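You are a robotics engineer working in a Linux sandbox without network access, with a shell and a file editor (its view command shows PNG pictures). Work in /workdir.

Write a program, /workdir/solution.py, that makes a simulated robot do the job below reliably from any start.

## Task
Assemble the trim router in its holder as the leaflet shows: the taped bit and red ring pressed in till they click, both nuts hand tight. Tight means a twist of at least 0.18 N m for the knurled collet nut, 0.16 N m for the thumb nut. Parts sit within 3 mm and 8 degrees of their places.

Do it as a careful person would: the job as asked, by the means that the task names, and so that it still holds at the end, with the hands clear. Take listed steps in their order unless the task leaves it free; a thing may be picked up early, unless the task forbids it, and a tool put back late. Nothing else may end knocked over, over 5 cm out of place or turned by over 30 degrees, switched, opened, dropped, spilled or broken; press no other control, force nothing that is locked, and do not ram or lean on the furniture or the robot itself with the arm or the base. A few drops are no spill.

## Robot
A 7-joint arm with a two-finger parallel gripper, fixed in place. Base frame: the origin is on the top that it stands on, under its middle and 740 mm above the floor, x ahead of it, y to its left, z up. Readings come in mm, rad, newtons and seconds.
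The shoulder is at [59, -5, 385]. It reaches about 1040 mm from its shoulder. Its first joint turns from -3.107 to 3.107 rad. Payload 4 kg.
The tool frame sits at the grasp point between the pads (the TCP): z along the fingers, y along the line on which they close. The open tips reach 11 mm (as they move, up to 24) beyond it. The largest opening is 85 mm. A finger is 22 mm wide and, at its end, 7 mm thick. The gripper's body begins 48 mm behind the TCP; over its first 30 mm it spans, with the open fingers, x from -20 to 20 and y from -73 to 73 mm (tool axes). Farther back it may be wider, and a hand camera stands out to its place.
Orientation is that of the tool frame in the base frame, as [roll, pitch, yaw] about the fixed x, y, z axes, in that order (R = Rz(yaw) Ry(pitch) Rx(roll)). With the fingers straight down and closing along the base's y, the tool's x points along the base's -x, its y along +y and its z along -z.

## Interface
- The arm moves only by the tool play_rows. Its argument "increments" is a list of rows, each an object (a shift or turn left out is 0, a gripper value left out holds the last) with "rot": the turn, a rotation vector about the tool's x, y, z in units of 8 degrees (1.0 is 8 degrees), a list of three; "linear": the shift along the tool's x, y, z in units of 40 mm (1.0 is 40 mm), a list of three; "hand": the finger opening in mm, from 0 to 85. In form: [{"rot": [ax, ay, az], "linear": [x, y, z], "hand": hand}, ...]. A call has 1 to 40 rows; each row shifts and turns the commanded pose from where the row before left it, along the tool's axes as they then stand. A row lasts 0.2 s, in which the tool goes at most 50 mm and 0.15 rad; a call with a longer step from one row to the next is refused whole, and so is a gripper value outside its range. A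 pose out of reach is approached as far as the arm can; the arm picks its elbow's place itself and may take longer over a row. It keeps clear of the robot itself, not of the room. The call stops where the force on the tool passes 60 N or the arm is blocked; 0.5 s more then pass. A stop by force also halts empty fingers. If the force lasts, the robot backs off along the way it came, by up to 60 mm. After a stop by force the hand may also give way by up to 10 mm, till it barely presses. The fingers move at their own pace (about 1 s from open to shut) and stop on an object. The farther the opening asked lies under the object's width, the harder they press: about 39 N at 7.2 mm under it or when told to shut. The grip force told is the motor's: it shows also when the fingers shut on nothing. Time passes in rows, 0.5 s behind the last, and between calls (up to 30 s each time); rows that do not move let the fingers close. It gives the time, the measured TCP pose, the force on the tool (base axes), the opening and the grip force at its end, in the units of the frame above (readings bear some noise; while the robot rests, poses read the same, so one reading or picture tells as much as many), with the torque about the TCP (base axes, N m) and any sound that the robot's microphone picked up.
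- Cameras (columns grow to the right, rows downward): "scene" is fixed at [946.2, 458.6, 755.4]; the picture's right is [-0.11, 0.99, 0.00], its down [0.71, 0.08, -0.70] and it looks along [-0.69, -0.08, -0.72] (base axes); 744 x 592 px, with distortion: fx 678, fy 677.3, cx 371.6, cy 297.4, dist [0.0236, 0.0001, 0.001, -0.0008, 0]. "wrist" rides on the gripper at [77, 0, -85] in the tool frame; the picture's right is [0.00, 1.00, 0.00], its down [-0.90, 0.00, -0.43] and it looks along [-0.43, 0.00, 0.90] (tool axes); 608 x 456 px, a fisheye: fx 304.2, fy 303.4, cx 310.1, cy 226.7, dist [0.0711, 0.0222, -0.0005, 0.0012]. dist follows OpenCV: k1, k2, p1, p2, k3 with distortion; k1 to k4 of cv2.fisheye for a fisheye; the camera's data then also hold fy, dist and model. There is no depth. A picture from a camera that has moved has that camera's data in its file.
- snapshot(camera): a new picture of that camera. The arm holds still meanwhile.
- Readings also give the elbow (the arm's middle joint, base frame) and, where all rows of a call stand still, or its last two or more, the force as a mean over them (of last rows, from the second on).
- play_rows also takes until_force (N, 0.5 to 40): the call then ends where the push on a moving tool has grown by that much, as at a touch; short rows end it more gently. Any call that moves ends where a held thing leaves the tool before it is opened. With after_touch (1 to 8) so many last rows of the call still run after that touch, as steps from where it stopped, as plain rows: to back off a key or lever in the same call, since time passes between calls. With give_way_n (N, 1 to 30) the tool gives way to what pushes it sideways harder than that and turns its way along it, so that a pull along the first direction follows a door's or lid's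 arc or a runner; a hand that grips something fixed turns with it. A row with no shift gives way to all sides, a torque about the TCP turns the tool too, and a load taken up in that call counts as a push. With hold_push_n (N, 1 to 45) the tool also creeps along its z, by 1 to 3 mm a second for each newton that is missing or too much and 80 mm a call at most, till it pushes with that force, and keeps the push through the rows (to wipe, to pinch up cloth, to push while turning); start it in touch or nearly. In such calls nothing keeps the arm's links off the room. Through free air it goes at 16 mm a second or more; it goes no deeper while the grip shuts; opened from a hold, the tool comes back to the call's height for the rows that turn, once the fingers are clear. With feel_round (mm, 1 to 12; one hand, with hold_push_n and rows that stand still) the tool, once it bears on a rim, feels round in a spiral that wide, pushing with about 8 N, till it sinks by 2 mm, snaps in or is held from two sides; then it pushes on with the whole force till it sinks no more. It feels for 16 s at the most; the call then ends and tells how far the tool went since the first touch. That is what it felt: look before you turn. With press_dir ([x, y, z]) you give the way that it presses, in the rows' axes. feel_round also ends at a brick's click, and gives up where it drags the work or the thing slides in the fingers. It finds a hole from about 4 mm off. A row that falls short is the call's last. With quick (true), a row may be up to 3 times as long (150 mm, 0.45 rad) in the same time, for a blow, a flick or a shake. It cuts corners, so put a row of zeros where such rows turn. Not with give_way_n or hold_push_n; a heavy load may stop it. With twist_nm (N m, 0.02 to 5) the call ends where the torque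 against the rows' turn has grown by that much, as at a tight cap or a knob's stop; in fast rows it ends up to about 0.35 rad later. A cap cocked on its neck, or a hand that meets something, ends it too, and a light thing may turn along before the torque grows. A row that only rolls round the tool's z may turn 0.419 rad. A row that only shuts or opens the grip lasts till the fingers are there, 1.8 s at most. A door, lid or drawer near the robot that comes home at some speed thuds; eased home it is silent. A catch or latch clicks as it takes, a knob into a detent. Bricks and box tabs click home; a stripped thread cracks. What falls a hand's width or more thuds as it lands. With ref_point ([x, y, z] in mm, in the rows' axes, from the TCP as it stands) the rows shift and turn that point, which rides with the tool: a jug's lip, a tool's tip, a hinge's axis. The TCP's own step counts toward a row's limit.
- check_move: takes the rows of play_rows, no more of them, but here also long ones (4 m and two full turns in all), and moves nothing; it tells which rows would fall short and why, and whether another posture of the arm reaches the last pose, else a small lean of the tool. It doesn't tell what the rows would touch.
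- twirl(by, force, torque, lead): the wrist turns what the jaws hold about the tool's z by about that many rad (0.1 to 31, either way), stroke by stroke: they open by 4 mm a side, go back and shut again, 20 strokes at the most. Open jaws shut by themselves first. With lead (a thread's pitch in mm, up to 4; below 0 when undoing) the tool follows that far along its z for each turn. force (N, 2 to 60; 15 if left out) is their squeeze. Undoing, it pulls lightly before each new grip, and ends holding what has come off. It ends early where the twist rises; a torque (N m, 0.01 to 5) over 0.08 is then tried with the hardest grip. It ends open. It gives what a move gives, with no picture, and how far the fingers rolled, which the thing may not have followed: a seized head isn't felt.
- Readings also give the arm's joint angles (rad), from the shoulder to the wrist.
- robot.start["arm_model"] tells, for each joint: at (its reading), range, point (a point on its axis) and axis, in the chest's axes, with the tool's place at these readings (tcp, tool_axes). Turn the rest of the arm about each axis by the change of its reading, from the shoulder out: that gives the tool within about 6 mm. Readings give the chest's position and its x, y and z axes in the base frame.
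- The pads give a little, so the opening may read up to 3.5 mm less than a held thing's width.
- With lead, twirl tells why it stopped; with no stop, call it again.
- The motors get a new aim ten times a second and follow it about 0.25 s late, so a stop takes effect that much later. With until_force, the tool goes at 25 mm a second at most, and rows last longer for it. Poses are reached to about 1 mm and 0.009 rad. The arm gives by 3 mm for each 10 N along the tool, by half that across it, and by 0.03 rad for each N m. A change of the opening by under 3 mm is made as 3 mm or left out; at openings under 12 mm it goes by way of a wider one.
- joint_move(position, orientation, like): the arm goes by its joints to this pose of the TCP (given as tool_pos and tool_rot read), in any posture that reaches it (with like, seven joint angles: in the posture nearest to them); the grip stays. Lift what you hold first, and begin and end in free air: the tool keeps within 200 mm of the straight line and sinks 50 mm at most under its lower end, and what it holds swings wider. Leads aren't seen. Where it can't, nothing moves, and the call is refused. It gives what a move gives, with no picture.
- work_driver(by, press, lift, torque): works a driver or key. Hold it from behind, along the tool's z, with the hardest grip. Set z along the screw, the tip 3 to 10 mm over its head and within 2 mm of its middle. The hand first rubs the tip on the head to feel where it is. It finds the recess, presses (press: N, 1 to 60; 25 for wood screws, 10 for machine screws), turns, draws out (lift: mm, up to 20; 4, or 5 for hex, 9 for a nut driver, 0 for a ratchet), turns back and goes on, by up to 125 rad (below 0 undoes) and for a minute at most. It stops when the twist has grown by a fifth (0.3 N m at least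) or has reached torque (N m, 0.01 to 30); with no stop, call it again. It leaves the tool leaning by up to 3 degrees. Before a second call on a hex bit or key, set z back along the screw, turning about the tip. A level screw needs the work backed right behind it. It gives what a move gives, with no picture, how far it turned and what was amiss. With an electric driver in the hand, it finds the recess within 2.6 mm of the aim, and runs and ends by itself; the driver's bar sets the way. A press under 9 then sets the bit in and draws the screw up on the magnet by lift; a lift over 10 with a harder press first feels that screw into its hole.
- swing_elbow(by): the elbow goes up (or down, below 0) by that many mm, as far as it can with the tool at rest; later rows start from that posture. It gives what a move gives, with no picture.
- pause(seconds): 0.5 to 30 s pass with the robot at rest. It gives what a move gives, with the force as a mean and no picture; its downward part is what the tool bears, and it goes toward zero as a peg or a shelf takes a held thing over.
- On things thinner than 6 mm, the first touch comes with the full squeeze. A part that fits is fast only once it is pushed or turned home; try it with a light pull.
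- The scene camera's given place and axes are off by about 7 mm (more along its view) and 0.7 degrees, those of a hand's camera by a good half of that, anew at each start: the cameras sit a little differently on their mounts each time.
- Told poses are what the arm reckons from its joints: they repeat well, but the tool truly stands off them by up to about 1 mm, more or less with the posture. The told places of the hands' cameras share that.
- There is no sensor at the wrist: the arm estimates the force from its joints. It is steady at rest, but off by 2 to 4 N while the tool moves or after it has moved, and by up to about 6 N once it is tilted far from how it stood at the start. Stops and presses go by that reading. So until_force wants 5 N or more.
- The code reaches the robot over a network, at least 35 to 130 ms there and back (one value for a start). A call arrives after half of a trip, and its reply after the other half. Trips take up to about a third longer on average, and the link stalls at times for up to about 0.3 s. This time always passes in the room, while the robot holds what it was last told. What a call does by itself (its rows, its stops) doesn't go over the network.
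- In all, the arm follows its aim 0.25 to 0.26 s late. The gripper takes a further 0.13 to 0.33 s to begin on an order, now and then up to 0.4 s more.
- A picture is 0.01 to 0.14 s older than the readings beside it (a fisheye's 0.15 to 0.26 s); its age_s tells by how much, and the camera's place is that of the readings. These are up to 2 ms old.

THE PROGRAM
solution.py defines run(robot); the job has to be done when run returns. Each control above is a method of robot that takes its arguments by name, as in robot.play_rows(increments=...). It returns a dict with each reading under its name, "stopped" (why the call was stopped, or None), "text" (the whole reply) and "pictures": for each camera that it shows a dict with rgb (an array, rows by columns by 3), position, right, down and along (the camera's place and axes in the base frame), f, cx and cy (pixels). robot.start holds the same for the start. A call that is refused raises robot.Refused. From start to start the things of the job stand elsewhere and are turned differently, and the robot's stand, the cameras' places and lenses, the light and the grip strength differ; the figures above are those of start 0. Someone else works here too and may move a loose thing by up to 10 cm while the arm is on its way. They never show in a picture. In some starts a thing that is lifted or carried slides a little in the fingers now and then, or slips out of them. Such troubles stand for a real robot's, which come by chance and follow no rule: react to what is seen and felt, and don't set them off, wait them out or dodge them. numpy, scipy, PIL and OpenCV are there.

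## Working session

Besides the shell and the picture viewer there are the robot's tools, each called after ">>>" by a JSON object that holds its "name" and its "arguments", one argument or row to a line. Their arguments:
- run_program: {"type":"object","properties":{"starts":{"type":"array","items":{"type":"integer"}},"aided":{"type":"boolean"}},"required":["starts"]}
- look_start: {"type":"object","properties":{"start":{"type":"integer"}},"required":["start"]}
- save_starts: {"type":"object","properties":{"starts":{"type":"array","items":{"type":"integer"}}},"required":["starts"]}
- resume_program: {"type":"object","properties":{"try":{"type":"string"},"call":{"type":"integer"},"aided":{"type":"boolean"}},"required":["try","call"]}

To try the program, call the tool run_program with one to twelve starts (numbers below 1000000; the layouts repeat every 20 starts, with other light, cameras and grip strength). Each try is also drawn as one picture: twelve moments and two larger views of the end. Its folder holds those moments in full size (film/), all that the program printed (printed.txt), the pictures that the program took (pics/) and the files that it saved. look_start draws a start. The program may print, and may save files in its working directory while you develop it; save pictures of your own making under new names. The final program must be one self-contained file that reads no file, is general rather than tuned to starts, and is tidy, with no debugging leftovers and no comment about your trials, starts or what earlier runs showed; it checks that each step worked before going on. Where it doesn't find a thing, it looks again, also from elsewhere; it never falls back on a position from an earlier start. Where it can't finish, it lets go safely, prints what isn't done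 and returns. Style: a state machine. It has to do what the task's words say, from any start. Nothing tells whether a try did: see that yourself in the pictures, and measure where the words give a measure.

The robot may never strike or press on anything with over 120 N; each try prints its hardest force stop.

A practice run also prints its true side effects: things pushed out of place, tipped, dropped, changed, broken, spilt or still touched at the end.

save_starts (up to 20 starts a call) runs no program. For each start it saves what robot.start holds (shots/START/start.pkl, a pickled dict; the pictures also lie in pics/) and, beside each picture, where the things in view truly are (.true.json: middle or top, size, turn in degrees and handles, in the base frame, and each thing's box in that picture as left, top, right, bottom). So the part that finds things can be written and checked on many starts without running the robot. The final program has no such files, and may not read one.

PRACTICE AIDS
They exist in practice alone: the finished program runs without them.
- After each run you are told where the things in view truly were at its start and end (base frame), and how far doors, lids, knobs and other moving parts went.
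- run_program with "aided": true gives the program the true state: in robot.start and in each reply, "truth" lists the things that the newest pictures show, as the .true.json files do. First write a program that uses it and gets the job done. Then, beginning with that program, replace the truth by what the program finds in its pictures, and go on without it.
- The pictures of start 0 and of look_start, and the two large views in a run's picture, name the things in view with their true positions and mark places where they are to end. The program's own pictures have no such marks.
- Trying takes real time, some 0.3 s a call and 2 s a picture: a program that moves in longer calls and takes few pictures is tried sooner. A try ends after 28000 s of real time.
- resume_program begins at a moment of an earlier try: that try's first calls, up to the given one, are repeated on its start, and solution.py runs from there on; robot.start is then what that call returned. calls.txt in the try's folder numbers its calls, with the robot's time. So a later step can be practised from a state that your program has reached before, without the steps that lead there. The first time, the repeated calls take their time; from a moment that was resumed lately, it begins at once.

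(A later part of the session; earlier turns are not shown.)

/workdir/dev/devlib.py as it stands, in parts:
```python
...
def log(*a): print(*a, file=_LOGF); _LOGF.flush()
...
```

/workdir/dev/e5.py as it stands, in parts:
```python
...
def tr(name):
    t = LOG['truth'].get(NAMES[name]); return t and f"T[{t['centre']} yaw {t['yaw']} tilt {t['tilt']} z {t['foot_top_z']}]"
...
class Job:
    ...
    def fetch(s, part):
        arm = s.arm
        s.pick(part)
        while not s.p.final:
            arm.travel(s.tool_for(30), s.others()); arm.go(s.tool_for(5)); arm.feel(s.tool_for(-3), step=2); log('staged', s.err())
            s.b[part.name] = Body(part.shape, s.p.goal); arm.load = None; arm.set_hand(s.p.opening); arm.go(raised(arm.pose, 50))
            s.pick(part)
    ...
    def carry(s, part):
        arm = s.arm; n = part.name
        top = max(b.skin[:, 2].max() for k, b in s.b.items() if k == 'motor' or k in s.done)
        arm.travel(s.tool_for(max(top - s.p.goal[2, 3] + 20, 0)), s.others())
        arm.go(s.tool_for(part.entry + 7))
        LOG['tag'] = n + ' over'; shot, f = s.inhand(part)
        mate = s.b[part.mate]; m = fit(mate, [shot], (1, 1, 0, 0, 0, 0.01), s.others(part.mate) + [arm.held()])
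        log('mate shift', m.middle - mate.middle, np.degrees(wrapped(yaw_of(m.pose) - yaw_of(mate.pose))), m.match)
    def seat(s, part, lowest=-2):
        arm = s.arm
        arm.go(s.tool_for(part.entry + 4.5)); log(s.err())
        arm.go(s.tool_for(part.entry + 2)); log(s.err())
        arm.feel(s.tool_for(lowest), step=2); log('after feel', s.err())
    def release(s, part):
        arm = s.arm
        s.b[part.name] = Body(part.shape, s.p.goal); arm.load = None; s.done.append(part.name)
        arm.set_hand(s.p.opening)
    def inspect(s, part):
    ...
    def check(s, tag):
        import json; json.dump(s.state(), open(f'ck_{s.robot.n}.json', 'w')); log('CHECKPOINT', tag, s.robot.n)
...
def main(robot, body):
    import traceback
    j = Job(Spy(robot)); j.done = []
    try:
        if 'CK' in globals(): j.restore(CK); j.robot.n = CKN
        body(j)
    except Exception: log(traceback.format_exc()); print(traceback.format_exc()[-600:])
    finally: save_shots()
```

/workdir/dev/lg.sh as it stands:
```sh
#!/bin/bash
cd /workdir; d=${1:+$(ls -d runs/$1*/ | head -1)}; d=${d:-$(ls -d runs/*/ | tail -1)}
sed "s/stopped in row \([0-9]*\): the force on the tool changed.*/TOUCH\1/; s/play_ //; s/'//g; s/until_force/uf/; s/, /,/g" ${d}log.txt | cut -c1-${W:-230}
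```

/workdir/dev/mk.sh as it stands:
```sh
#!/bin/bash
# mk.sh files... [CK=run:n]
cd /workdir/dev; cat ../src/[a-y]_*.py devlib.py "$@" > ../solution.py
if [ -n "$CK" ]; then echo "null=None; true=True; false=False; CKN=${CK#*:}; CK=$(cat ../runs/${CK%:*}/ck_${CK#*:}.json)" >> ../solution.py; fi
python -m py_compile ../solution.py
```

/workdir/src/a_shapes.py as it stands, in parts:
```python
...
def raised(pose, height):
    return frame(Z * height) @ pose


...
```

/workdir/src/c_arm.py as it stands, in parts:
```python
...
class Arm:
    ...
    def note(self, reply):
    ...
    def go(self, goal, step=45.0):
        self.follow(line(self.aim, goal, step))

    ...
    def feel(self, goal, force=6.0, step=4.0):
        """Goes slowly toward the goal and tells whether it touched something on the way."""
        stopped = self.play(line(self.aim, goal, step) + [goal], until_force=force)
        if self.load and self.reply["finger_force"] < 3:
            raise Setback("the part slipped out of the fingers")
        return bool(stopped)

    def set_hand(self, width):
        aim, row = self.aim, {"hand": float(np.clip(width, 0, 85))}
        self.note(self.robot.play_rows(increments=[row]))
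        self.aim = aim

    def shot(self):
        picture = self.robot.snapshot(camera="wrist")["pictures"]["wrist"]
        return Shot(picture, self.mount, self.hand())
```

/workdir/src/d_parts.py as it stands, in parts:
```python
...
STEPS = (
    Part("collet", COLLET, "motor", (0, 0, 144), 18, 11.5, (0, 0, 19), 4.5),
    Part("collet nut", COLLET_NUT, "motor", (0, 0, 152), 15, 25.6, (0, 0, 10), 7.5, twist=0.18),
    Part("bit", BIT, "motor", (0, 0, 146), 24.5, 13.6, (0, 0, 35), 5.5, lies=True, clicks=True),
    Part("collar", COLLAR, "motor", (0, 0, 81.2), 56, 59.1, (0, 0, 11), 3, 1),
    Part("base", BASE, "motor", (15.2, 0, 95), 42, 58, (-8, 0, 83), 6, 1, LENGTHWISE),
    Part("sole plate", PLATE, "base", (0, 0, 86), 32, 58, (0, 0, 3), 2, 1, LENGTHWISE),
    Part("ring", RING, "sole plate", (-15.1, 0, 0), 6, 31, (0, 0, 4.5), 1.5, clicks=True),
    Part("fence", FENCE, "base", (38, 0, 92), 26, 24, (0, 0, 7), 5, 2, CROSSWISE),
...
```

>>> {"name": "resume_program", "arguments": {
  "try": "008_start8",
  "call": 75,
  "aided": true
}}

```text
start 8: the program ran to its end; ended at 311 s after 68 calls; force stops 0; side effects: none; picture: runs/013_start8/film.png
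truly, at the start (base frame, mm): brass collet middle [146.0, -233.0, 12.0], turned -139.0 degrees; depth collar middle [-104.0, -355.0, 7.0], turned 100.0 degrees; trimmer base middle [203.0, -516.0, 59.0], turned 42.0 degrees; sole plate middle [-24.0, -585.0, 19.0], turned -91.0 degrees; edge fence middle [89.0, -661.0, 7.0], turned -141.0 degrees; knurled collet nut middle [26.0, -264.0, 9.0], turned 70.0 degrees; taped groove bit middle [50.0, -480.0, 6.0], turned -84.0 degrees; insert ring middle [-26.0, -675.0, 19.0], turned -91.0 degrees; thumb nut middle [108.0, -548.0, 8.0], turned 123.0 degrees; trimmer motor middle [85.0, -370.0, 84.0], turned -90.0 degrees; ribbed rest middle [-24.0, -615.0, 8.0], turned -91.0 degrees; leaflet middle [294.0, -184.0, 133.0], turned -93.0 degrees; shank block middle [-25.0, -180.0, 9.0], turned -90.0 degrees
truly, at the end (base frame, mm): depth collar middle [-104.0, -355.0, 7.0], turned 100.0 degrees; trimmer base middle [203.0, -516.0, 59.0], turned 42.0 degrees; sole plate middle [-24.0, -585.0, 19.0], turned -91.0 degrees; edge fence middle [89.0, -661.0, 7.0], turned -141.0 degrees; knurled collet nut middle [85.0, -370.0, 161.0], turned 69.0 degrees; taped groove bit middle [85.0, -370.0, 167.0], turned -16.0 degrees; insert ring middle [-26.0, -675.0, 19.0], turned -91.0 degrees; thumb nut middle [108.0, -548.0, 8.0], turned 123.0 degrees; trimmer motor middle [85.0, -370.0, 84.0], turned -90.0 degrees; leaflet middle [294.0, -184.0, 133.0], turned -93.0 degrees; shank block middle [-25.0, -180.0, 9.0], turned -90.0 degrees; ribbed rest middle [-24.0, -615.0, 8.0], turned -91.0 degrees
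```

```bash
cd /workdir/dev && ./lg.sh
```

```text
  #76 {n: 1,hand: 85.0} t=207 p=[132.3,-354.6,219.9] F=[-0.4,-0.8,0.2] M=[0.1,-0.2,0.14] w=85.1/0.0 q3567=0.1,-0.1,0.7,-1.4  
  #77 {n: 13} t=211 p=[110.9,-487.3,91.1] F=[-0.4,0.6,1.1] M=[0.02,-0.1,0.07] w=85.1/0.2 q3567=0.2,-0.3,0.6,-1.7  
  #78 snap 1 bit find
bit view1 [  48.57 -504.01    3.86] yaw 89.82 tilt 84.30 0.4642433368613561 T[[50.0,-480.0,6.0] yaw -84.0 tilt 84 z [-3.0,16.0]]
  #79 {n: 24} t=217 p=[48.5,-468.3,60.1] F=[0.5,0.2,-0.6] M=[0.07,0.14,0.09] w=85.1/0.1 q3567=-0.2,0.3,0.5,-0.2  
  #80 snap 2 bit hover
bit view2 [  49.04 -503.16    3.9 ] yaw 91.78 tilt 84.30 0.5420562275825069
bit both [  48.94 -503.4     4.14] yaw 91.52 tilt 84.30 0.46625008972262133
  #81 {n: 1,hand: 27.6} t=219 p=[48.5,-468.5,60.4] F=[0.6,0.1,-0.6] M=[0.07,0.14,0.09] w=28.1/0.0 q3567=-0.2,0.3,0.5,-0.2  
  #82 {n: 2} t=220 p=[48.0,-468.5,43.4] F=[-0.2,0.3,0.5] M=[-0.02,-0.06,0.2] w=28.1/0.0 q3567=-0.2,0.3,0.5,-0.2  
  #83 {uf: 6.0,n: 5} t=221 p=[48.2,-468.3,29.2] F=[-1.1,0.6,-0.2] M=[0.0,-0.19,0.01] w=28.1/0.0 q3567=-0.2,0.3,0.4,-0.2  
  #84 {uf: 6.0,n: 2} t=222 p=[48.1,-469.0,26.0] F=[-0.4,0.2,1.3] M=[0.04,-0.15,0.1] w=28.1/0.0 q3567=-0.2,0.3,0.4,-0.2  
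at grasp err [ 0.42 -0.07  0.17] [ 0.02 -0.11 -0.24]
  #85 {n: 1,hand: 4.6} t=223 p=[48.1,-469.0,26.0] F=[0.7,-0.7,1.3] M=[0.15,-0.02,0.1] w=13.9/36.8 q3567=-0.2,0.3,0.4,-0.2  
  #86 {n: 3} t=225 p=[47.9,-469.0,61.4] F=[-0.2,-0.3,-0.1] M=[0.08,-0.06,0.09] w=13.9/36.1 q3567=-0.2,0.3,0.5,-0.2  
  #87 snap 3 bit lifted
bit inhand shift [0.83 0.44 0.11] [-0.01  1.07  0.75] 0.64 pred [  48.2  -480.52   41.83] T[[49.0,-481.0,42.0] yaw -76.0 tilt 84 z [32.0,51.0]]
  #88 {n: 26} t=231 p=[39.6,-480.1,54.3] F=[-0.8,0.8,0.0] M=[-0.01,-0.15,0.05] w=13.9/36.7 q3567=-0.6,0.9,0.7,1.4  
  #89 {n: 2} t=232 p=[40.7,-480.6,29.3] F=[-0.3,0.8,0.9] M=[-0.08,-0.1,-0.04] w=13.9/37.0 q3567=-0.6,1.0,0.7,1.3  
  #90 {uf: 6.0,n: 5} t=233 p=[40.2,-480.4,25.7] F=[-0.4,0.9,2.7] M=[-0.01,-0.12,-0.02] w=13.9/36.7 q3567=-0.6,1.0,0.7,1.3 TOUCH5
staged [0.18 0.36 0.8 ] rot [-0.17 -0.    0.19]
  #91 {n: 1,hand: 27.6} t=234 p=[40.2,-480.3,25.6] F=[-0.2,0.7,2.4] M=[-0.02,-0.12,-0.02] w=27.1/0.2 q3567=-0.6,1.0,0.7,1.3  
  #92 {n: 3} t=236 p=[40.2,-480.7,75.8] F=[-1.7,0.0,-0.2] M=[0.08,-0.31,0.09] w=27.1/0.1 q3567=-0.7,0.9,0.7,1.4  
  #93 {n: 1,hand: 85.0} t=237 p=[40.3,-480.7,75.5] F=[-1.7,0.0,-0.1] M=[0.08,-0.31,0.09] w=85.1/0.1 q3567=-0.7,0.9,0.7,1.4  
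  #94 swing {by: 200} t=239 p=[40.5,-480.4,75.9] F=[-0.8,0.6,-0.4] M=[-0.06,-0.12,0.15] w=85.1/0.1 q3567=-0.3,0.4,0.6,1.8  {out of reach,approached as far as the arm can: row 1}
  #95 {n: 8} t=241 p=[-17.7,-511.0,91.1] F=[-0.4,0.4,0.9] M=[0.07,-0.11,0.05] w=85.1/0.1 q3567=-0.3,0.4,0.7,1.9  
  #96 snap 4 bit find
bit view1 [  72.11 -465.33    3.03] yaw -148.86 tilt 84.30 0.5762005271809204 T[[53.0,-477.0,6.0] yaw -39.0 tilt 84 z [-5.0,17.0]]
  #97 {n: 37} t=250 p=[33.7,-489.0,61.6] F=[-0.3,0.0,1.4] M=[0.09,-0.06,0.12] w=85.1/0.1 q3567=0.2,-0.6,1.4,-0.4  
  #98 snap 5 bit hover
bit view2 [  72.73 -464.3     3.24] yaw -148.77 tilt 84.30 0.5719032756555984
bit both [  72.55 -465.27    3.64] yaw -149.68 tilt 84.30 0.5292986093411436
  #99 {n: 1,hand: 27.6} t=251 p=[33.7,-489.0,61.7] F=[-0.3,-0.1,1.5] M=[0.09,-0.06,0.12] w=28.1/0.1 q3567=0.2,-0.6,1.4,-0.4  
  #100 {n: 2} t=252 p=[33.5,-487.6,45.2] F=[0.2,-0.1,2.0] M=[-0.06,0.04,0.14] w=28.1/0.1 q3567=0.2,-0.6,1.4,-0.4  
  #101 {uf: 6.0,n: 5} t=254 p=[33.9,-487.7,30.8] F=[-0.4,0.8,0.7] M=[-0.08,-0.26,0.13] w=28.1/0.0 q3567=0.2,-0.6,1.4,-0.4  
  #102 {uf: 6.0,n: 2} t=255 p=[33.7,-487.8,27.6] F=[0.1,1.2,1.0] M=[-0.09,-0.23,0.14] w=28.1/0.0 q3567=0.2,-0.6,1.3,-0.4  
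at grasp err [0.3  0.17 0.32] [-0.07  0.07  0.03]
  #103 {n: 1,hand: 4.6} t=256 p=[33.6,-487.9,28.6] F=[-0.2,1.6,1.0] M=[-0.16,-0.29,0.1] w=13.5/35.8 q3567=0.2,-0.6,1.3,-0.4  
  #104 {n: 3} t=257 p=[33.7,-488.0,63.7] F=[-0.7,1.0,0.9] M=[-0.09,-0.12,-0.08] w=13.5/35.6 q3567=0.2,-0.6,1.4,-0.4  
  #105 snap 6 bit lifted
bit inhand shift [-0.36  0.13 -0.11] [0.02 0.95 0.22] 0.65 pred [  52.89 -476.91   41.03] T[[53.0,-476.0,41.0] yaw -40.0 tilt 84 z [30.0,52.0]]
  #106 {n: 37} t=266 p=[103.5,-370.0,238.3] F=[-1.0,-0.2,1.1] M=[0.17,-0.02,0.06] w=13.5/35.7 q3567=1.0,0.0,1.0,-2.0  
  #107 {n: 2} t=267 p=[104.2,-370.4,225.3] F=[-0.4,-1.5,0.8] M=[0.3,0.01,-0.15] w=13.5/35.7 q3567=1.0,0.0,1.0,-2.0  
  #108 snap 7 bit over
bit inhand shift [ 0.18  0.02 -0.08] [0.01 0.67 0.09] 0.72 pred [  83.92 -370.43  200.93] T[[84.0,-370.0,201.0] yaw -16.0 tilt 1 z [178.0,225.0]]
mate shift [ 0.31 -0.24  0.  ] -1.1487613909597266e-07 0.5179814092826363
CHECKPOINT over 108
  #109 {n: 2} t=268 p=[105.1,-369.5,222.8] F=[-0.1,-1.8,1.3] M=[0.28,-0.05,-0.24] w=13.5/35.6 q3567=1.0,0.0,1.0,-2.0  
[ 0.6   0.68 29.43] rot [ 0.1   0.19 -0.19]
  #110 {n: 2} t=269 p=[104.6,-369.8,220.0] F=[0.0,-1.7,0.7] M=[0.27,0.05,-0.26] w=13.5/35.8 q3567=1.0,0.0,1.0,-2.0  
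[ 0.1   0.38 26.63] rot [ 0.1   0.19 -0.19]
  #111 {uf: 6.0,n: 12} t=272 p=[104.8,-370.4,201.4] F=[1.0,-2.4,2.7] M=[0.12,-0.21,-0.14] w=13.5/36.1 q3567=0.9,0.0,1.0,-2.0 TOUCH11
after feel [ 0.06 -0.37  8.13] rot [ 0.11 -0.1   0.23]
CHECKPOINT in 111
  #112 snap 8 bit over
T[[85.0,-370.0,177.0] yaw -16.0 tilt 1 z [154.0,200.0]]
  #113 {n: 1,hand: 27.6} t=273 p=[103.8,-370.1,202.3] F=[0.2,-2.0,1.8] M=[0.21,-0.09,-0.28] w=27.1/0.0 q3567=0.9,0.0,1.0,-2.0  
  #114 snap 9 bit over
T[[85.0,-370.0,177.0] yaw -15.0 tilt 0 z [154.0,200.0]]
  #115 {n: 2} t=274 p=[102.8,-369.3,237.3] F=[-0.4,-1.6,1.3] M=[0.23,-0.12,-0.18] w=27.1/0.0 q3567=1.0,0.0,1.0,-1.9  
  #116 {n: 1,hand: 85.0} t=276 p=[102.9,-369.4,237.1] F=[-0.5,-1.7,1.3] M=[0.24,-0.13,-0.18] w=85.1/0.0 q3567=1.0,0.0,1.0,-1.9  
  #117 swing {by: 200} t=278 p=[103.1,-370.1,237.6] F=[-0.7,-1.4,1.3] M=[0.15,-0.04,-0.18] w=85.1/0.1 q3567=0.1,0.6,1.2,-2.6  {out of reach,approached as far as the arm can: row 1}
  #118 {n: 21} t=283 p=[49.0,-372.7,232.4] F=[0.1,0.1,0.1] M=[-0.03,-0.14,-0.06] w=85.1/0.0 q3567=-0.1,0.1,0.7,-1.6  
  #119 snap 10 bit inspect
  #120 {n: 9} t=285 p=[132.0,-354.2,242.0] F=[-2.0,0.7,0.0] M=[-0.17,-0.3,0.04] w=85.1/0.0 q3567=-0.2,0.1,0.8,-1.6  
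  #121 snap 11 bit inspect
inspect motor shift [0.02 0.27 0.  ] [  84.32 -369.98    0.  ] yaw -89.97 tilt 0.00 0.83 T[[85.0,-370.0,84.0] yaw -90.0 tilt 0 z [6.0,162.0]]
inspect bit shift [-0.31  0.19 -0.6 ] [  83.98 -370.07  145.4 ] yaw 179.74 tilt 0.16 0.53 T[[85.0,-370.0,177.0] yaw -15.0 tilt 0 z [154.0,200.0]]
CHECKPOINT bit in 121
  #122 {n: 17} t=290 p=[83.8,-370.1,249.7] F=[-1.1,0.8,0.1] M=[0.01,-0.19,-0.04] w=85.1/0.0 q3567=-0.6,0.3,0.8,-0.3  
  #123 {n: 1,hand: 0.0} t=292 p=[83.8,-370.1,249.7] F=[-0.3,1.5,1.1] M=[-0.08,-0.05,0.0] w=0.0/34.4 q3567=-0.6,0.3,0.8,-0.3  
  #124 {n: 2} t=293 p=[84.6,-370.1,220.3] F=[0.2,0.7,4.0] M=[-0.01,-0.07,0.09] w=0.0/34.7 q3567=-0.5,0.4,0.7,-0.4  
  #125 {uf: 6.0,n: 14} t=294 p=[84.6,-370.5,219.1] F=[-0.8,1.1,2.4] M=[-0.03,-0.12,0.05] w=0.0/34.7 q3567=-0.5,0.4,0.7,-0.4 TOUCH5
CHECKPOINT touch 125
  #126 {n: 2} t=295 p=[84.2,-370.4,219.1] F=[0.1,0.5,3.3] M=[-0.03,-0.14,0.05] w=0.0/34.6 q3567=-0.5,0.4,0.7,-0.4  
  #127 {n: 2} t=296 p=[84.4,-370.5,218.8] F=[-0.4,2.1,7.7] M=[0.0,-0.13,0.05] w=0.0/34.7 q3567=-0.5,0.4,0.7,-0.4  
  #128 {n: 2} t=297 p=[84.6,-370.7,218.6] F=[-0.5,2.0,9.7] M=[0.08,-0.16,0.03] w=0.0/34.7 q3567=-0.5,0.4,0.7,-0.4  
  #129 {n: 2} t=298 p=[84.5,-370.6,217.9] F=[0.2,1.7,11.3] M=[0.1,-0.23,0.02] w=0.0/34.9 q3567=-0.5,0.4,0.7,-0.4  
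  #130 {n: 2} t=299 p=[84.6,-370.7,217.4] F=[-1.5,2.0,14.0] M=[0.09,-0.17,0.0] w=0.0/34.3 q3567=-0.5,0.4,0.7,-0.4  
  #131 {n: 2} t=300 p=[83.7,-370.4,213.6] F=[-0.9,2.3,9.7] M=[0.1,0.0,0.0] w=0.0/33.9 q3567=-0.5,0.4,0.7,-0.4  {heard: snap}
  #132 {n: 2} t=301 p=[83.7,-370.4,213.5] F=[-0.4,2.9,12.8] M=[0.13,-0.04,0.0] w=0.0/34.1 q3567=-0.5,0.4,0.7,-0.4  
  #133 {n: 2} t=302 p=[83.7,-370.5,213.5] F=[-0.5,3.4,15.3] M=[0.15,-0.03,0.0] w=0.0/34.2 q3567=-0.5,0.4,0.7,-0.4  
  #134 {n: 2} t=303 p=[83.8,-370.5,213.4] F=[-1.9,3.8,19.8] M=[0.16,-0.04,-0.01] w=0.0/34.3 q3567=-0.5,0.4,0.7,-0.4  
  #135 {n: 2} t=304 p=[83.9,-370.9,213.5] F=[-1.0,5.2,22.3] M=[0.11,-0.06,-0.02] w=0.0/34.2 q3567=-0.5,0.4,0.7,-0.4  
  #136 {n: 2} t=305 p=[84.2,-370.9,213.4] F=[-1.6,5.5,26.6] M=[0.12,-0.07,-0.03] w=0.0/34.3 q3567=-0.5,0.4,0.7,-0.4  
  #137 {n: 2} t=306 p=[84.2,-370.7,213.4] F=[-0.3,5.5,29.0] M=[0.13,-0.03,-0.01] w=0.0/34.6 q3567=-0.5,0.4,0.7,-0.4  
  #138 {n: 2} t=307 p=[84.3,-371.1,213.4] F=[-0.5,6.7,33.6] M=[0.12,0.0,-0.03] w=0.0/35.2 q3567=-0.5,0.4,0.7,-0.4  
  #139 {n: 2} t=308 p=[84.3,-371.2,213.4] F=[-0.6,7.1,35.7] M=[0.12,-0.01,-0.02] w=0.0/35.1 q3567=-0.5,0.4,0.7,-0.4  
  #140 snap 12 bit inspect
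T[[85.0,-371.0,167.0] yaw -16.0 tilt 2 z [144.0,190.0]]
  #141 {n: 2} t=309 p=[84.2,-368.8,234.3] F=[-1.2,0.2,0.1] M=[0.07,-0.12,-0.02] w=0.0/33.9 q3567=-0.5,0.3,0.8,-0.3  
  #142 {n: 1,hand: 85.0} t=311 p=[84.3,-368.9,234.1] F=[-1.1,0.2,0.1] M=[0.07,-0.12,-0.02] w=85.1/0.0 q3567=-0.5,0.3,0.8,-0.3  
  #143 snap 13 bit inspect
T[[85.0,-370.0,167.0] yaw -16.0 tilt 1 z [144.0,190.0]]
```

```bash
cd /workdir/dev && cp ../runs/013_start8/ck_125.json ../runs/013_start8/ck_143.json && sed -i 's/(0, 0, 146), 24.5/(0, 0, 144), 26.5/' ../src/d_parts.py && cat > x4.py <<'E'
def body(j):
    a=j.arm; r=j.robot
    p = STEPS[3]; j.fetch(p); j.carry(p); j.check('over'); j.seat(p, 37); j.check('in'); a.shot(); log(tr(p.name))
    j.release(p); a.shot(); log(tr(p.name)); j.inspect(p); j.check(p.name)
    for p in STEPS[4:6]:
        j.fetch(p); j.carry(p); j.check('over'); j.seat(p); j.check('in'); a.shot(); log(tr(p.name))
        j.release(p); j.inspect(p); j.check(p.name)
def run(robot): main(robot, body)
E
CK=013_start8:143 ./mk.sh e5.py x4.py
python - <<'E'
s=open('lg.sh').read()
s=s.replace('| cut','| sed "s/ M=\\[[^]]*\\]//; s/ q3567=[^ ]*//; s/ t=[0-9]*//" | grep -v "${V:-snap [0-9]}" | cut')
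open('lg.sh','w').write(s)
E
```

```text
(no output)
```

>>> {"name": "resume_program", "arguments": {
  "try": "013_start8",
  "call": 143,
  "aided": true
}}

```text
start 8: the program ran to its end; ended at 440 s after 80 calls; force stops 0; side effects: none; picture: runs/014_start8/film.png
truly, at the start (base frame, mm): brass collet middle [146.0, -233.0, 12.0], turned -139.0 degrees; depth collar middle [-104.0, -355.0, 7.0], turned 100.0 degrees; trimmer base middle [203.0, -516.0, 59.0], turned 42.0 degrees; sole plate middle [-24.0, -585.0, 19.0], turned -91.0 degrees; edge fence middle [89.0, -661.0, 7.0], turned -141.0 degrees; knurled collet nut middle [26.0, -264.0, 9.0], turned 70.0 degrees; taped groove bit middle [50.0, -480.0, 6.0], turned -84.0 degrees; insert ring middle [-26.0, -675.0, 19.0], turned -91.0 degrees; thumb nut middle [108.0, -548.0, 8.0], turned 123.0 degrees; trimmer motor middle [85.0, -370.0, 84.0], turned -90.0 degrees; ribbed rest middle [-24.0, -615.0, 8.0], turned -91.0 degrees; leaflet middle [294.0, -184.0, 133.0], turned -93.0 degrees; shank block middle [-25.0, -180.0, 9.0], turned -90.0 degrees
truly, at the end (base frame, mm): depth collar middle [85.0, -370.0, 88.0], turned -89.0 degrees; trimmer base middle [85.0, -386.0, 154.0], turned -90.0 degrees; sole plate middle [84.0, -386.0, 184.0], turned -90.0 degrees; edge fence middle [89.0, -661.0, 7.0], turned -141.0 degrees; knurled collet nut middle [85.0, -370.0, 161.0], turned 69.0 degrees; taped groove bit middle [85.0, -370.0, 167.0], turned -16.0 degrees; insert ring middle [-26.0, -675.0, 19.0], turned -91.0 degrees; thumb nut middle [108.0, -548.0, 8.0], turned 123.0 degrees; trimmer motor middle [85.0, -370.0, 84.0], turned -90.0 degrees; leaflet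 middle [294.0, -184.0, 133.0], turned -93.0 degrees; shank block middle [-25.0, -180.0, 9.0], turned -90.0 degrees; ribbed rest middle [-24.0, -615.0, 8.0], turned -91.0 degrees
```

```bash
cd /workdir/dev && ./lg.sh
```

```text
  #144 {n: 1,hand: 85.0} p=[84.3,-369.0,234.1] F=[-1.2,0.1,0.0] w=85.1/0.1  
  #145 {n: 13} p=[-77.4,-294.9,97.0] F=[-0.2,0.8,-0.1] w=85.1/0.0  
collar view1 [-104.3  -355.13   -0.13] yaw 99.79 tilt 0.00 0.9109775940548703 T[[-104.0,-355.0,7.0] yaw 100.0 tilt 0 z [0.0,14.0]]
  #147 {n: 14} p=[-104.5,-355.6,50.9] F=[-0.9,0.0,0.4] w=85.1/0.1  
collar view2 [-104.03 -354.99    0.07] yaw 99.59 tilt 0.00 0.8400911511506419
collar both [-104.2  -355.07    0.25] yaw 99.71 tilt 0.00 0.857009586375341
  #149 {n: 1,hand: 73.1} p=[-104.5,-355.6,50.9] F=[-0.9,0.0,0.5] w=73.3/0.1  
  #150 {n: 2} p=[-104.4,-355.1,35.1] F=[-1.4,0.6,0.8] w=73.3/0.0  
  #151 {uf: 6.0,n: 3} p=[-104.5,-355.5,30.6] F=[-0.8,-0.3,-0.1] w=73.3/0.0  
  #152 {uf: 6.0,n: 2} p=[-104.4,-355.3,27.4] F=[-0.7,0.0,1.1] w=73.3/0.0  
at grasp err [ 0.24 -0.19  0.28] [-0.02 -0.11 -0.01]
  #153 {n: 1,hand: 50.1} p=[-104.4,-355.3,27.7] F=[-0.7,0.0,1.3] w=58.4/44.1  
  #154 {n: 3} p=[-104.4,-355.4,62.8] F=[-1.0,-0.9,1.4] w=58.4/43.5  
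collar inhand shift [-0.16  0.1   0.24] [ 0.   -0.04  0.1 ] 0.8 pred [-104.17 -355.35   42.25] T[[-104.0,-355.0,42.0] yaw 100.0 tilt 0 z [35.0,49.0]]
  #156 {n: 33} p=[85.3,-370.0,238.3] F=[-0.5,1.3,2.3] w=58.4/44.0  
  #157 {n: 3} p=[84.6,-370.1,170.9] F=[-0.8,0.7,1.0] w=58.4/44.4  
collar inhand shift [-0.17  0.24  0.06] [0.05 0.16 1.01] 0.67 pred [  84.26 -370.13  150.35] T[[85.0,-370.0,150.0] yaw -90.0 tilt 0 z [143.0,157.0]]
mate shift [-0.12 -0.41  0.  ] 0.00012938322399152528 0.8937502322482833
CHECKPOINT over 158
  #159 {n: 2} p=[84.6,-370.1,168.9] F=[-0.9,-0.5,0.0] w=58.4/44.3  
[-0.09 -0.15 60.25] rot [-0.29 -0.07 -0.21]
  #160 {n: 2} p=[84.8,-370.8,166.4] F=[-0.7,0.9,-0.3] w=58.4/43.4  
[ 0.24 -0.69 57.75] rot [-0.    0.29  0.13]
  #161 {uf: 6.0,n: 12} p=[84.7,-370.2,145.4] F=[-0.4,1.4,1.6] w=58.4/44.5  
after feel [ 0.2  -0.26 36.75] rot [ 0.11 -0.07  0.19]
CHECKPOINT in 161
T[[85.0,-370.0,125.0] yaw -90.0 tilt 0 z [118.0,132.0]]
  #163 {n: 1,hand: 73.1} p=[84.6,-370.2,145.4] F=[-0.5,1.3,1.6] w=73.3/0.1  
T[[85.0,-370.0,88.0] yaw -89.0 tilt 0 z [81.0,95.0]]
  #165 {n: 4} p=[85.1,-370.4,237.2] F=[0.6,1.9,-0.4] w=73.3/0.1  
  #166 {n: 1,hand: 85.0} p=[85.1,-370.4,237.1] F=[0.6,1.9,-0.4] w=85.1/0.0  
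  #167 {n: 30} p=[49.6,-372.7,232.1] F=[-0.3,0.0,0.4] w=85.1/0.0  
  #169 {n: 9} p=[131.3,-353.5,241.6] F=[-0.5,1.1,1.2] w=85.1/0.1  
inspect motor shift [ 0.1  -0.25  0.  ] [  84.42 -370.24    0.  ] yaw -90.34 tilt 0.00 0.72 T[[85.0,-370.0,84.0] yaw -90.0 tilt 0 z [6.0,162.0]]
inspect collar shift [-0.28 -0.41  0.12] [  84.04 -370.39   81.32] yaw -89.16 tilt 0.38 0.88 T[[85.0,-370.0,88.0] yaw -89.0 tilt 0 z [81.0,95.0]]
CHECKPOINT collar 170
  #171 {n: 1,hand: 85.0} p=[131.3,-353.5,241.5] F=[-0.5,1.1,1.3] w=85.1/0.1  
  #172 {n: 11} p=[253.7,-489.2,183.1] F=[-1.1,-0.2,1.3] w=85.1/0.1  
base view1 [ 202.81 -516.57   -0.02] yaw 41.83 tilt 0.00 0.7923519196466966 T[[203.0,-516.0,59.0] yaw 42.0 tilt 0 z [0.0,118.0]]
  #174 {n: 32} p=[197.4,-522.3,157.7] F=[-0.8,0.9,2.2] w=85.1/0.1  
base view2 [ 202.78 -516.54    0.09] yaw 41.80 tilt 0.00 0.7159912113351218
base both [ 202.81 -516.56    0.01] yaw 41.84 tilt 0.00 0.7643525253681781
  #176 {n: 1,hand: 72.0} p=[197.5,-522.3,157.7] F=[-0.9,0.9,2.2] w=71.9/0.2  
  #177 {n: 2} p=[196.6,-521.7,138.9] F=[-0.2,0.1,0.5] w=71.9/0.1  
  #178 {uf: 6.0,n: 11} p=[196.8,-521.7,99.6] F=[-1.4,-0.1,0.8] w=71.9/0.0  
  #179 {uf: 6.0,n: 2} p=[197.2,-521.6,97.5] F=[-1.2,0.2,0.2] w=71.9/0.1  
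at grasp err [ 0.46  0.01 -0.81] [-0.03 -0.11 -0.05]
  #180 {n: 1,hand: 49.0} p=[196.7,-521.6,96.6] F=[-1.6,0.2,-0.5] w=58.1/37.4  
  #181 {n: 3} p=[196.1,-521.4,131.4] F=[-0.2,-0.7,-1.0] w=58.1/37.5  
base inhand shift [0.19 0.38 0.75] [ 0.01  0.03 -0.02] 0.82 pred [ 201.94 -516.18   93.8 ] T[[203.0,-516.0,94.0] yaw 42.0 tilt 0 z [35.0,153.0]]
  #183 swing {by: 200} p=[196.5,-521.5,131.6] F=[-0.2,0.1,-1.8] w=58.1/36.4  {out of reach,approached as far as the arm can: row 1}
  #184 {n: 28} p=[84.2,-377.5,307.6] F=[0.6,-0.7,-0.8] w=58.1/37.1  
  #185 {n: 3} p=[84.1,-377.3,239.8] F=[-0.7,-0.7,-0.6] w=58.1/36.6  
base inhand shift [-0.04  0.45  0.53] [ 0.02 -0.1   0.08] 0.75 pred [  84.07 -385.21  202.21] T[[84.0,-385.0,202.0] yaw -90.0 tilt 0 z [143.0,261.0]]
mate shift [0. 0. 0.] 0.0 0.0
CHECKPOINT over 186
  #187 {n: 2} p=[83.9,-377.7,237.1] F=[-1.1,1.0,-1.0] w=58.1/36.7  
[-0.45  0.02 45.5 ] rot [0.01 0.11 0.11]
  #188 {n: 2} p=[83.8,-377.5,235.8] F=[-0.1,0.3,-0.3] w=58.1/36.9  
[-0.55  0.03 44.21] rot [ 0.01 -0.    0.11]
  #189 {uf: 6.0,n: 25} p=[84.1,-378.0,192.1] F=[0.4,-0.3,1.1] w=58.1/36.9 TOUCH25
after feel [-0.25 -0.47  0.51] rot [ 0.01 -0.    0.11]
CHECKPOINT in 189
T[[85.0,-386.0,154.0] yaw -90.0 tilt 0 z [95.0,213.0]]
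  #191 {n: 1,hand: 72.0} p=[84.2,-378.0,192.1] F=[0.4,-0.4,0.9] w=72.3/0.0  
  #192 {n: 3} p=[84.8,-377.9,258.5] F=[-0.3,-0.3,1.4] w=72.3/0.1  
  #193 {n: 1,hand: 85.0} p=[84.8,-377.8,258.3] F=[-0.2,-0.3,1.4] w=85.1/0.1  
  #194 {n: 18} p=[49.8,-372.9,253.8] F=[-1.0,-0.2,1.3] w=85.1/0.0  
  #196 {n: 9} p=[131.5,-354.8,263.1] F=[-1.4,-0.6,0.1] w=85.1/0.0  
inspect motor shift [-0.65 -1.25  0.  ] [  83.76 -371.49    0.  ] yaw -88.85 tilt 0.00 0.39 T[[85.0,-370.0,84.0] yaw -90.0 tilt 0 z [6.0,162.0]]
inspect base shift [ 0.57 -0.56 -0.01] [  84.9  -386.     94.99] yaw -90.18 tilt 0.36 0.77 T[[85.0,-386.0,154.0] yaw -90.0 tilt 0 z [95.0,213.0]]
CHECKPOINT base 197
  #198 {n: 1,hand: 85.0} p=[131.5,-354.8,263.1] F=[-1.4,-0.6,0.1] w=85.1/0.1  
  #199 {n: 16} p=[40.9,-576.9,104.2] F=[0.0,0.4,-0.5] w=85.1/0.0  
sole plate view1 [ -24.07 -585.45   15.95] yaw -91.42 tilt 0.00 0.8643297895709294 T[[-24.0,-585.0,19.0] yaw -91.0 tilt 0 z [16.0,22.0]]
  #201 {n: 17} p=[-24.2,-585.7,60.2] F=[-0.5,-0.8,0.8] w=85.1/0.0  
sole plate view2 [ -24.29 -584.95   15.77] yaw -91.46 tilt 0.00 0.8085006324012856
sole plate both [ -24.21 -585.33   16.12] yaw -91.50 tilt 0.00 0.7835281073392779
  #203 {n: 1,hand: 72.0} p=[-24.2,-585.7,60.2] F=[-0.4,-0.8,0.7] w=72.3/0.0  
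  #204 {n: 2} p=[-24.4,-585.1,43.1] F=[-1.4,0.9,0.4] w=72.3/0.1  
  #205 {uf: 6.0,n: 2} p=[-24.6,-585.1,39.6] F=[-0.2,0.0,1.4] w=72.3/0.0  
  #206 {uf: 6.0,n: 2} p=[-24.5,-585.1,37.3] F=[-0.5,0.6,1.5] w=72.3/0.1  
at grasp err [-0.22  0.3  -0.5 ] [ 0.09 -0.06  0.12]
  #207 {n: 1,hand: 49.0} p=[-24.6,-585.4,37.6] F=[-0.5,0.9,4.0] w=58.1/44.2  
  #208 {n: 3} p=[-24.5,-585.5,72.7] F=[-0.7,1.5,-1.2] w=58.1/44.7  
sole plate inhand shift [-0.01  0.06  0.35] [-0.03 -0.11  0.03] 0.83 pred [ -24.47 -585.42   54.22] T[[-24.0,-585.0,54.0] yaw -91.0 tilt 0 z [51.0,57.0]]
  #210 {n: 16} p=[84.3,-385.4,254.2] F=[-1.4,0.5,-0.7] w=58.1/43.5  
  #211 {n: 2} p=[84.7,-385.7,241.6] F=[-0.6,0.3,0.9] w=58.1/43.7  
sole plate inhand shift [0.24 0.26 0.28] [ 0.03 -0.11  0.03] 0.78 pred [  84.8  -385.6   223.12] T[[85.0,-386.0,223.0] yaw -90.0 tilt 0 z [220.0,226.0]]
mate shift [-0.15 -0.18  0.  ] -0.18599188886805318 0.6857521628536428
CHECKPOINT over 212
  #213 {n: 2} p=[84.7,-386.0,239.4] F=[0.3,0.7,0.7] w=58.1/43.8  
[ 0.46  0.11 36.93] rot [-0.13  0.05 -0.  ]
  #214 {n: 2} p=[84.6,-386.4,236.6] F=[0.2,0.0,-0.2] w=58.1/44.0  
[ 0.36 -0.33 34.13] rot [-0.13 -0.07 -0.  ]
  #215 {uf: 6.0,n: 20} p=[84.0,-386.3,202.6] F=[-1.1,-0.5,1.8] w=58.1/44.0 TOUCH20
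after feel [-0.29 -0.19  0.13] rot [-0.25  0.05 -0.  ]
CHECKPOINT in 215
T[[84.0,-386.0,184.0] yaw -90.0 tilt 0 z [181.0,187.0]]
  #217 {n: 1,hand: 72.0} p=[84.0,-386.3,202.5] F=[-1.2,-0.7,1.3] w=71.6/0.0  
  #218 {n: 3} p=[84.2,-386.1,258.1] F=[-0.7,0.1,-0.8] w=71.6/0.0  
  #219 {n: 1,hand: 85.0} p=[84.2,-386.1,258.1] F=[-0.6,0.1,-0.6] w=85.1/0.1  
  #220 {n: 18} p=[48.6,-373.7,252.6] F=[-0.3,-0.3,0.8] w=85.1/0.0  
  #222 {n: 9} p=[130.6,-355.0,263.1] F=[-1.4,0.4,0.2] w=85.1/0.1  
inspect motor shift [-0.91  0.05  0.  ] [  82.86 -371.43    0.  ] yaw -89.18 tilt 0.00 0.47 T[[85.0,-370.0,84.0] yaw -90.0 tilt 0 z [6.0,162.0]]
inspect sole plate shift [-0.12 -0.36 -0.16] [  84.24 -386.37  180.83] yaw -90.13 tilt 0.94 0.74 T[[84.0,-386.0,184.0] yaw -90.0 tilt 0 z [181.0,187.0]]
CHECKPOINT sole plate 223
```

```bash
cd /workdir/dev && cat > x5.py <<'E'
def body(j):
    a=j.arm; r=j.robot
    p = STEPS[6]; j.fetch(p); j.carry(p); j.check('over'); j.seat(p); j.check('in'); a.shot(); log(tr(p.name))
    j.release(p); a.go(raised(a.pose,15)); a.set_hand(18); a.shot(); log(tr(p.name))
    a.feel(raised(a.pose,-25),step=2)
    for i in range(10):
        o=r.play_rows(increments=[{'linear':[0,0,2/40]},{}]); a.note(o)
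        if a.force[2]>45 or 'heard' in o: break
    j.inspect(p); j.check(p.name)
    p = STEPS[7]; j.fetch(p); j.carry(p); j.check('over'); j.seat(p); j.check('in'); j.release(p); j.inspect(p); j.check(p.name)
    p = STEPS[8]; j.fetch(p); j.carry(p); j.check('over'); j.seat(p); j.check('in'); a.shot(); log(tr(p.name))
    for i in range(8):
        o = j.robot.twirl(by=12, force=15, torque=0.32, lead=1.0); j.arm.note(o)
        j.arm.shot(); log(tr(p.name))
        if o['stopped']: break
    j.release(p); j.inspect(p); j.check('nut')
def run(robot): main(robot, body)
E
CK=014_start8:223 ./mk.sh e5.py x5.py
```

```text
(no output)
```

>>> {"name": "resume_program", "arguments": {
  "try": "014_start8",
  "call": 223,
  "aided": true
}}

```text
start 8: the program ran to its end; ended at 457 s after 11 calls; force stops 0; side effects: none; picture: runs/015_start8/film.png
truly, at the start (base frame, mm): brass collet middle [146.0, -233.0, 12.0], turned -139.0 degrees; depth collar middle [-104.0, -355.0, 7.0], turned 100.0 degrees; trimmer base middle [203.0, -516.0, 59.0], turned 42.0 degrees; sole plate middle [-24.0, -585.0, 19.0], turned -91.0 degrees; edge fence middle [89.0, -661.0, 7.0], turned -141.0 degrees; knurled collet nut middle [26.0, -264.0, 9.0], turned 70.0 degrees; taped groove bit middle [50.0, -480.0, 6.0], turned -84.0 degrees; insert ring middle [-26.0, -675.0, 19.0], turned -91.0 degrees; thumb nut middle [108.0, -548.0, 8.0], turned 123.0 degrees; trimmer motor middle [85.0, -370.0, 84.0], turned -90.0 degrees; ribbed rest middle [-24.0, -615.0, 8.0], turned -91.0 degrees; leaflet middle [294.0, -184.0, 133.0], turned -93.0 degrees; shank block middle [-25.0, -180.0, 9.0], turned -90.0 degrees
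truly, at the end (base frame, mm): depth collar middle [85.0, -370.0, 88.0], turned -89.0 degrees; trimmer base middle [85.0, -386.0, 154.0], turned -90.0 degrees; sole plate middle [84.0, -386.0, 184.0], turned -90.0 degrees; edge fence middle [89.0, -661.0, 7.0], turned -141.0 degrees; taped groove bit middle [85.0, -370.0, 167.0], turned -16.0 degrees; insert ring middle [-36.0, -673.0, 19.0], turned -93.0 degrees; ribbed rest middle [-24.0, -615.0, 8.0], turned -91.0 degrees; trimmer motor middle [85.0, -370.0, 84.0], turned -90.0 degrees
; j.check('over'); j.seat(p); j.check('in'); a.shot(); log(tr(p.name))
                  ~~~~~~~^^^
  File "solution.py", line 973, in fetch
    s.pick(part)
    ~~~~~~^^^^^^
  File "solution.py", line 999, in pick
    arm.go(raised(arm.pose, 35), 20)
    ~~~~~~^^^^^^^^^^^^^^^^^^^^^^^^^^
  File "solution.py", line 659, in go
    self.follow(line(self.aim, goal, step))
    ~~~~~~~~~~~^^^^^^^^^^^^^^^^^^^^^^^^^^^^
  File "solution.py", line 656, in follow
    raise Setback(f"the move ended early ({stopped or 'the grip went slack'})")
<run_path>.Setback: the move ended early (the grip went slack)
```

```bash
cd /workdir/dev && ./lg.sh | grep -v 'view[12]\|at grasp'
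```

```text
  #224 {n: 1,hand: 85.0} p=[130.6,-355.2,262.9] F=[-1.5,0.3,0.3] w=85.1/0.1  
  #225 {n: 17} p=[39.2,-666.0,104.0] F=[-0.9,-0.2,0.6] w=85.1/0.0  
  #227 {n: 15} p=[-25.9,-676.1,66.5] F=[-0.8,-0.2,0.3] w=85.1/0.1  
ring both [ -26.27 -675.08   16.19] yaw -91.00 tilt 0.00 0.898498489478241
  #229 {n: 1,hand: 45.0} p=[-25.9,-676.1,66.5] F=[-0.8,-0.2,0.4] w=45.2/0.1  
  #230 {n: 2} p=[-26.5,-675.5,49.2] F=[-0.6,0.1,0.6] w=45.2/0.1  
  #231 {uf: 6.0,n: 2} p=[-25.8,-675.5,46.4] F=[-0.9,1.1,0.3] w=45.2/0.0  
  #232 {uf: 6.0,n: 2} p=[-25.8,-675.5,43.6] F=[-0.2,1.4,0.7] w=45.2/0.0  
  #233 {n: 1,hand: 22.0} p=[-26.5,-675.7,46.7] F=[-0.1,0.4,1.5] w=22.4/0.1 stopped in row 1: the held thing left the tool; the commanded pose is now the measured one 
  #234 {n: 3} p=[-26.3,-676.3,84.9] F=[-0.6,-0.3,0.1] w=22.4/0.0  
Traceback (most recent call last):
  File "solution.py",line 1053,in main
    body(j)
    ~~~~^^^
  File "solution.py",line 1058,in body
    p = STEPS[6]; j.fetch(p); j.carry(p); j.check(over); j.seat(p); j.check(in); a.shot(); log(tr(p.name))
                  ~~~~~~~^^^
  File "solution.py",line 973,in fetch
    s.pick(part)
    ~~~~~~^^^^^^
  File "solution.py",line 999,in pick
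    arm.go(raised(arm.pose,35),20)
    ~~~~~~^^^^^^^^^^^^^^^^^^^^^^^^^^
  File "solution.py",line 659,in go
    self.follow(line(self.aim,goal,step))
    ~~~~~~~~~~~^^^^^^^^^^^^^^^^^^^^^^^^^^^^
  File "solution.py",line 656,in follow
    raise Setback(f"the move ended early ({stopped or the grip went slack})")
<run_path>.Setback: the move ended early (the grip went slack)
```

```bash
cd /workdir/dev && sed -i 's/6, 31, (0, 0, 4.5), 1.5, clicks/6, 31, (0, 0, 3), 2, clicks/' ../src/d_parts.py && sed -i 's/; print(traceback.format_exc()\[-600:\])//' e5.py && CK=014_start8:223 ./mk.sh e5.py x5.py
```

```text
(no output)
```

>>> {"name": "resume_program", "arguments": {
  "try": "014_start8",
  "call": 223,
  "aided": true
}}

```text
start 8: the program ran to its end; ended at 755 s after 94 calls; force stops 0; side effects: none; picture: runs/016_start8/film.png
truly, at the start (base frame, mm): brass collet middle [146.0, -233.0, 12.0], turned -139.0 degrees; depth collar middle [-104.0, -355.0, 7.0], turned 100.0 degrees; trimmer base middle [203.0, -516.0, 59.0], turned 42.0 degrees; sole plate middle [-24.0, -585.0, 19.0], turned -91.0 degrees; edge fence middle [89.0, -661.0, 7.0], turned -141.0 degrees; knurled collet nut middle [26.0, -264.0, 9.0], turned 70.0 degrees; taped groove bit middle [50.0, -480.0, 6.0], turned -84.0 degrees; insert ring middle [-26.0, -675.0, 19.0], turned -91.0 degrees; thumb nut middle [108.0, -548.0, 8.0], turned 123.0 degrees; trimmer motor middle [85.0, -370.0, 84.0], turned -90.0 degrees; ribbed rest middle [-24.0, -615.0, 8.0], turned -91.0 degrees; leaflet middle [294.0, -184.0, 133.0], turned -93.0 degrees; shank block middle [-25.0, -180.0, 9.0], turned -90.0 degrees
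truly, at the end (base frame, mm): depth collar middle [85.0, -370.0, 88.0], turned -91.0 degrees; trimmer base middle [84.0, -385.0, 154.0], turned -92.0 degrees; sole plate middle [84.0, -386.0, 184.0], turned -92.0 degrees; edge fence middle [83.0, -424.0, 194.0], turned -93.0 degrees; knurled collet nut middle [85.0, -370.0, 161.0], turned 68.0 degrees; taped groove bit middle [85.0, -370.0, 167.0], turned -17.0 degrees; insert ring middle [85.0, -370.0, 184.0], turned -76.0 degrees; thumb nut middle [83.0, -424.0, 209.0], turned 100.0 degrees; trimmer motor middle [85.0, -370.0, 84.0], turned -91.0 degrees; leaflet middle [294.0, -184.0, 133.0], turned -93.0 degrees; shank block middle [-25.0, -180.0, 9.0], turned -90.0 degrees; ribbed rest middle [-24.0, -615.0, 8.0], turned -91.0 degrees
```

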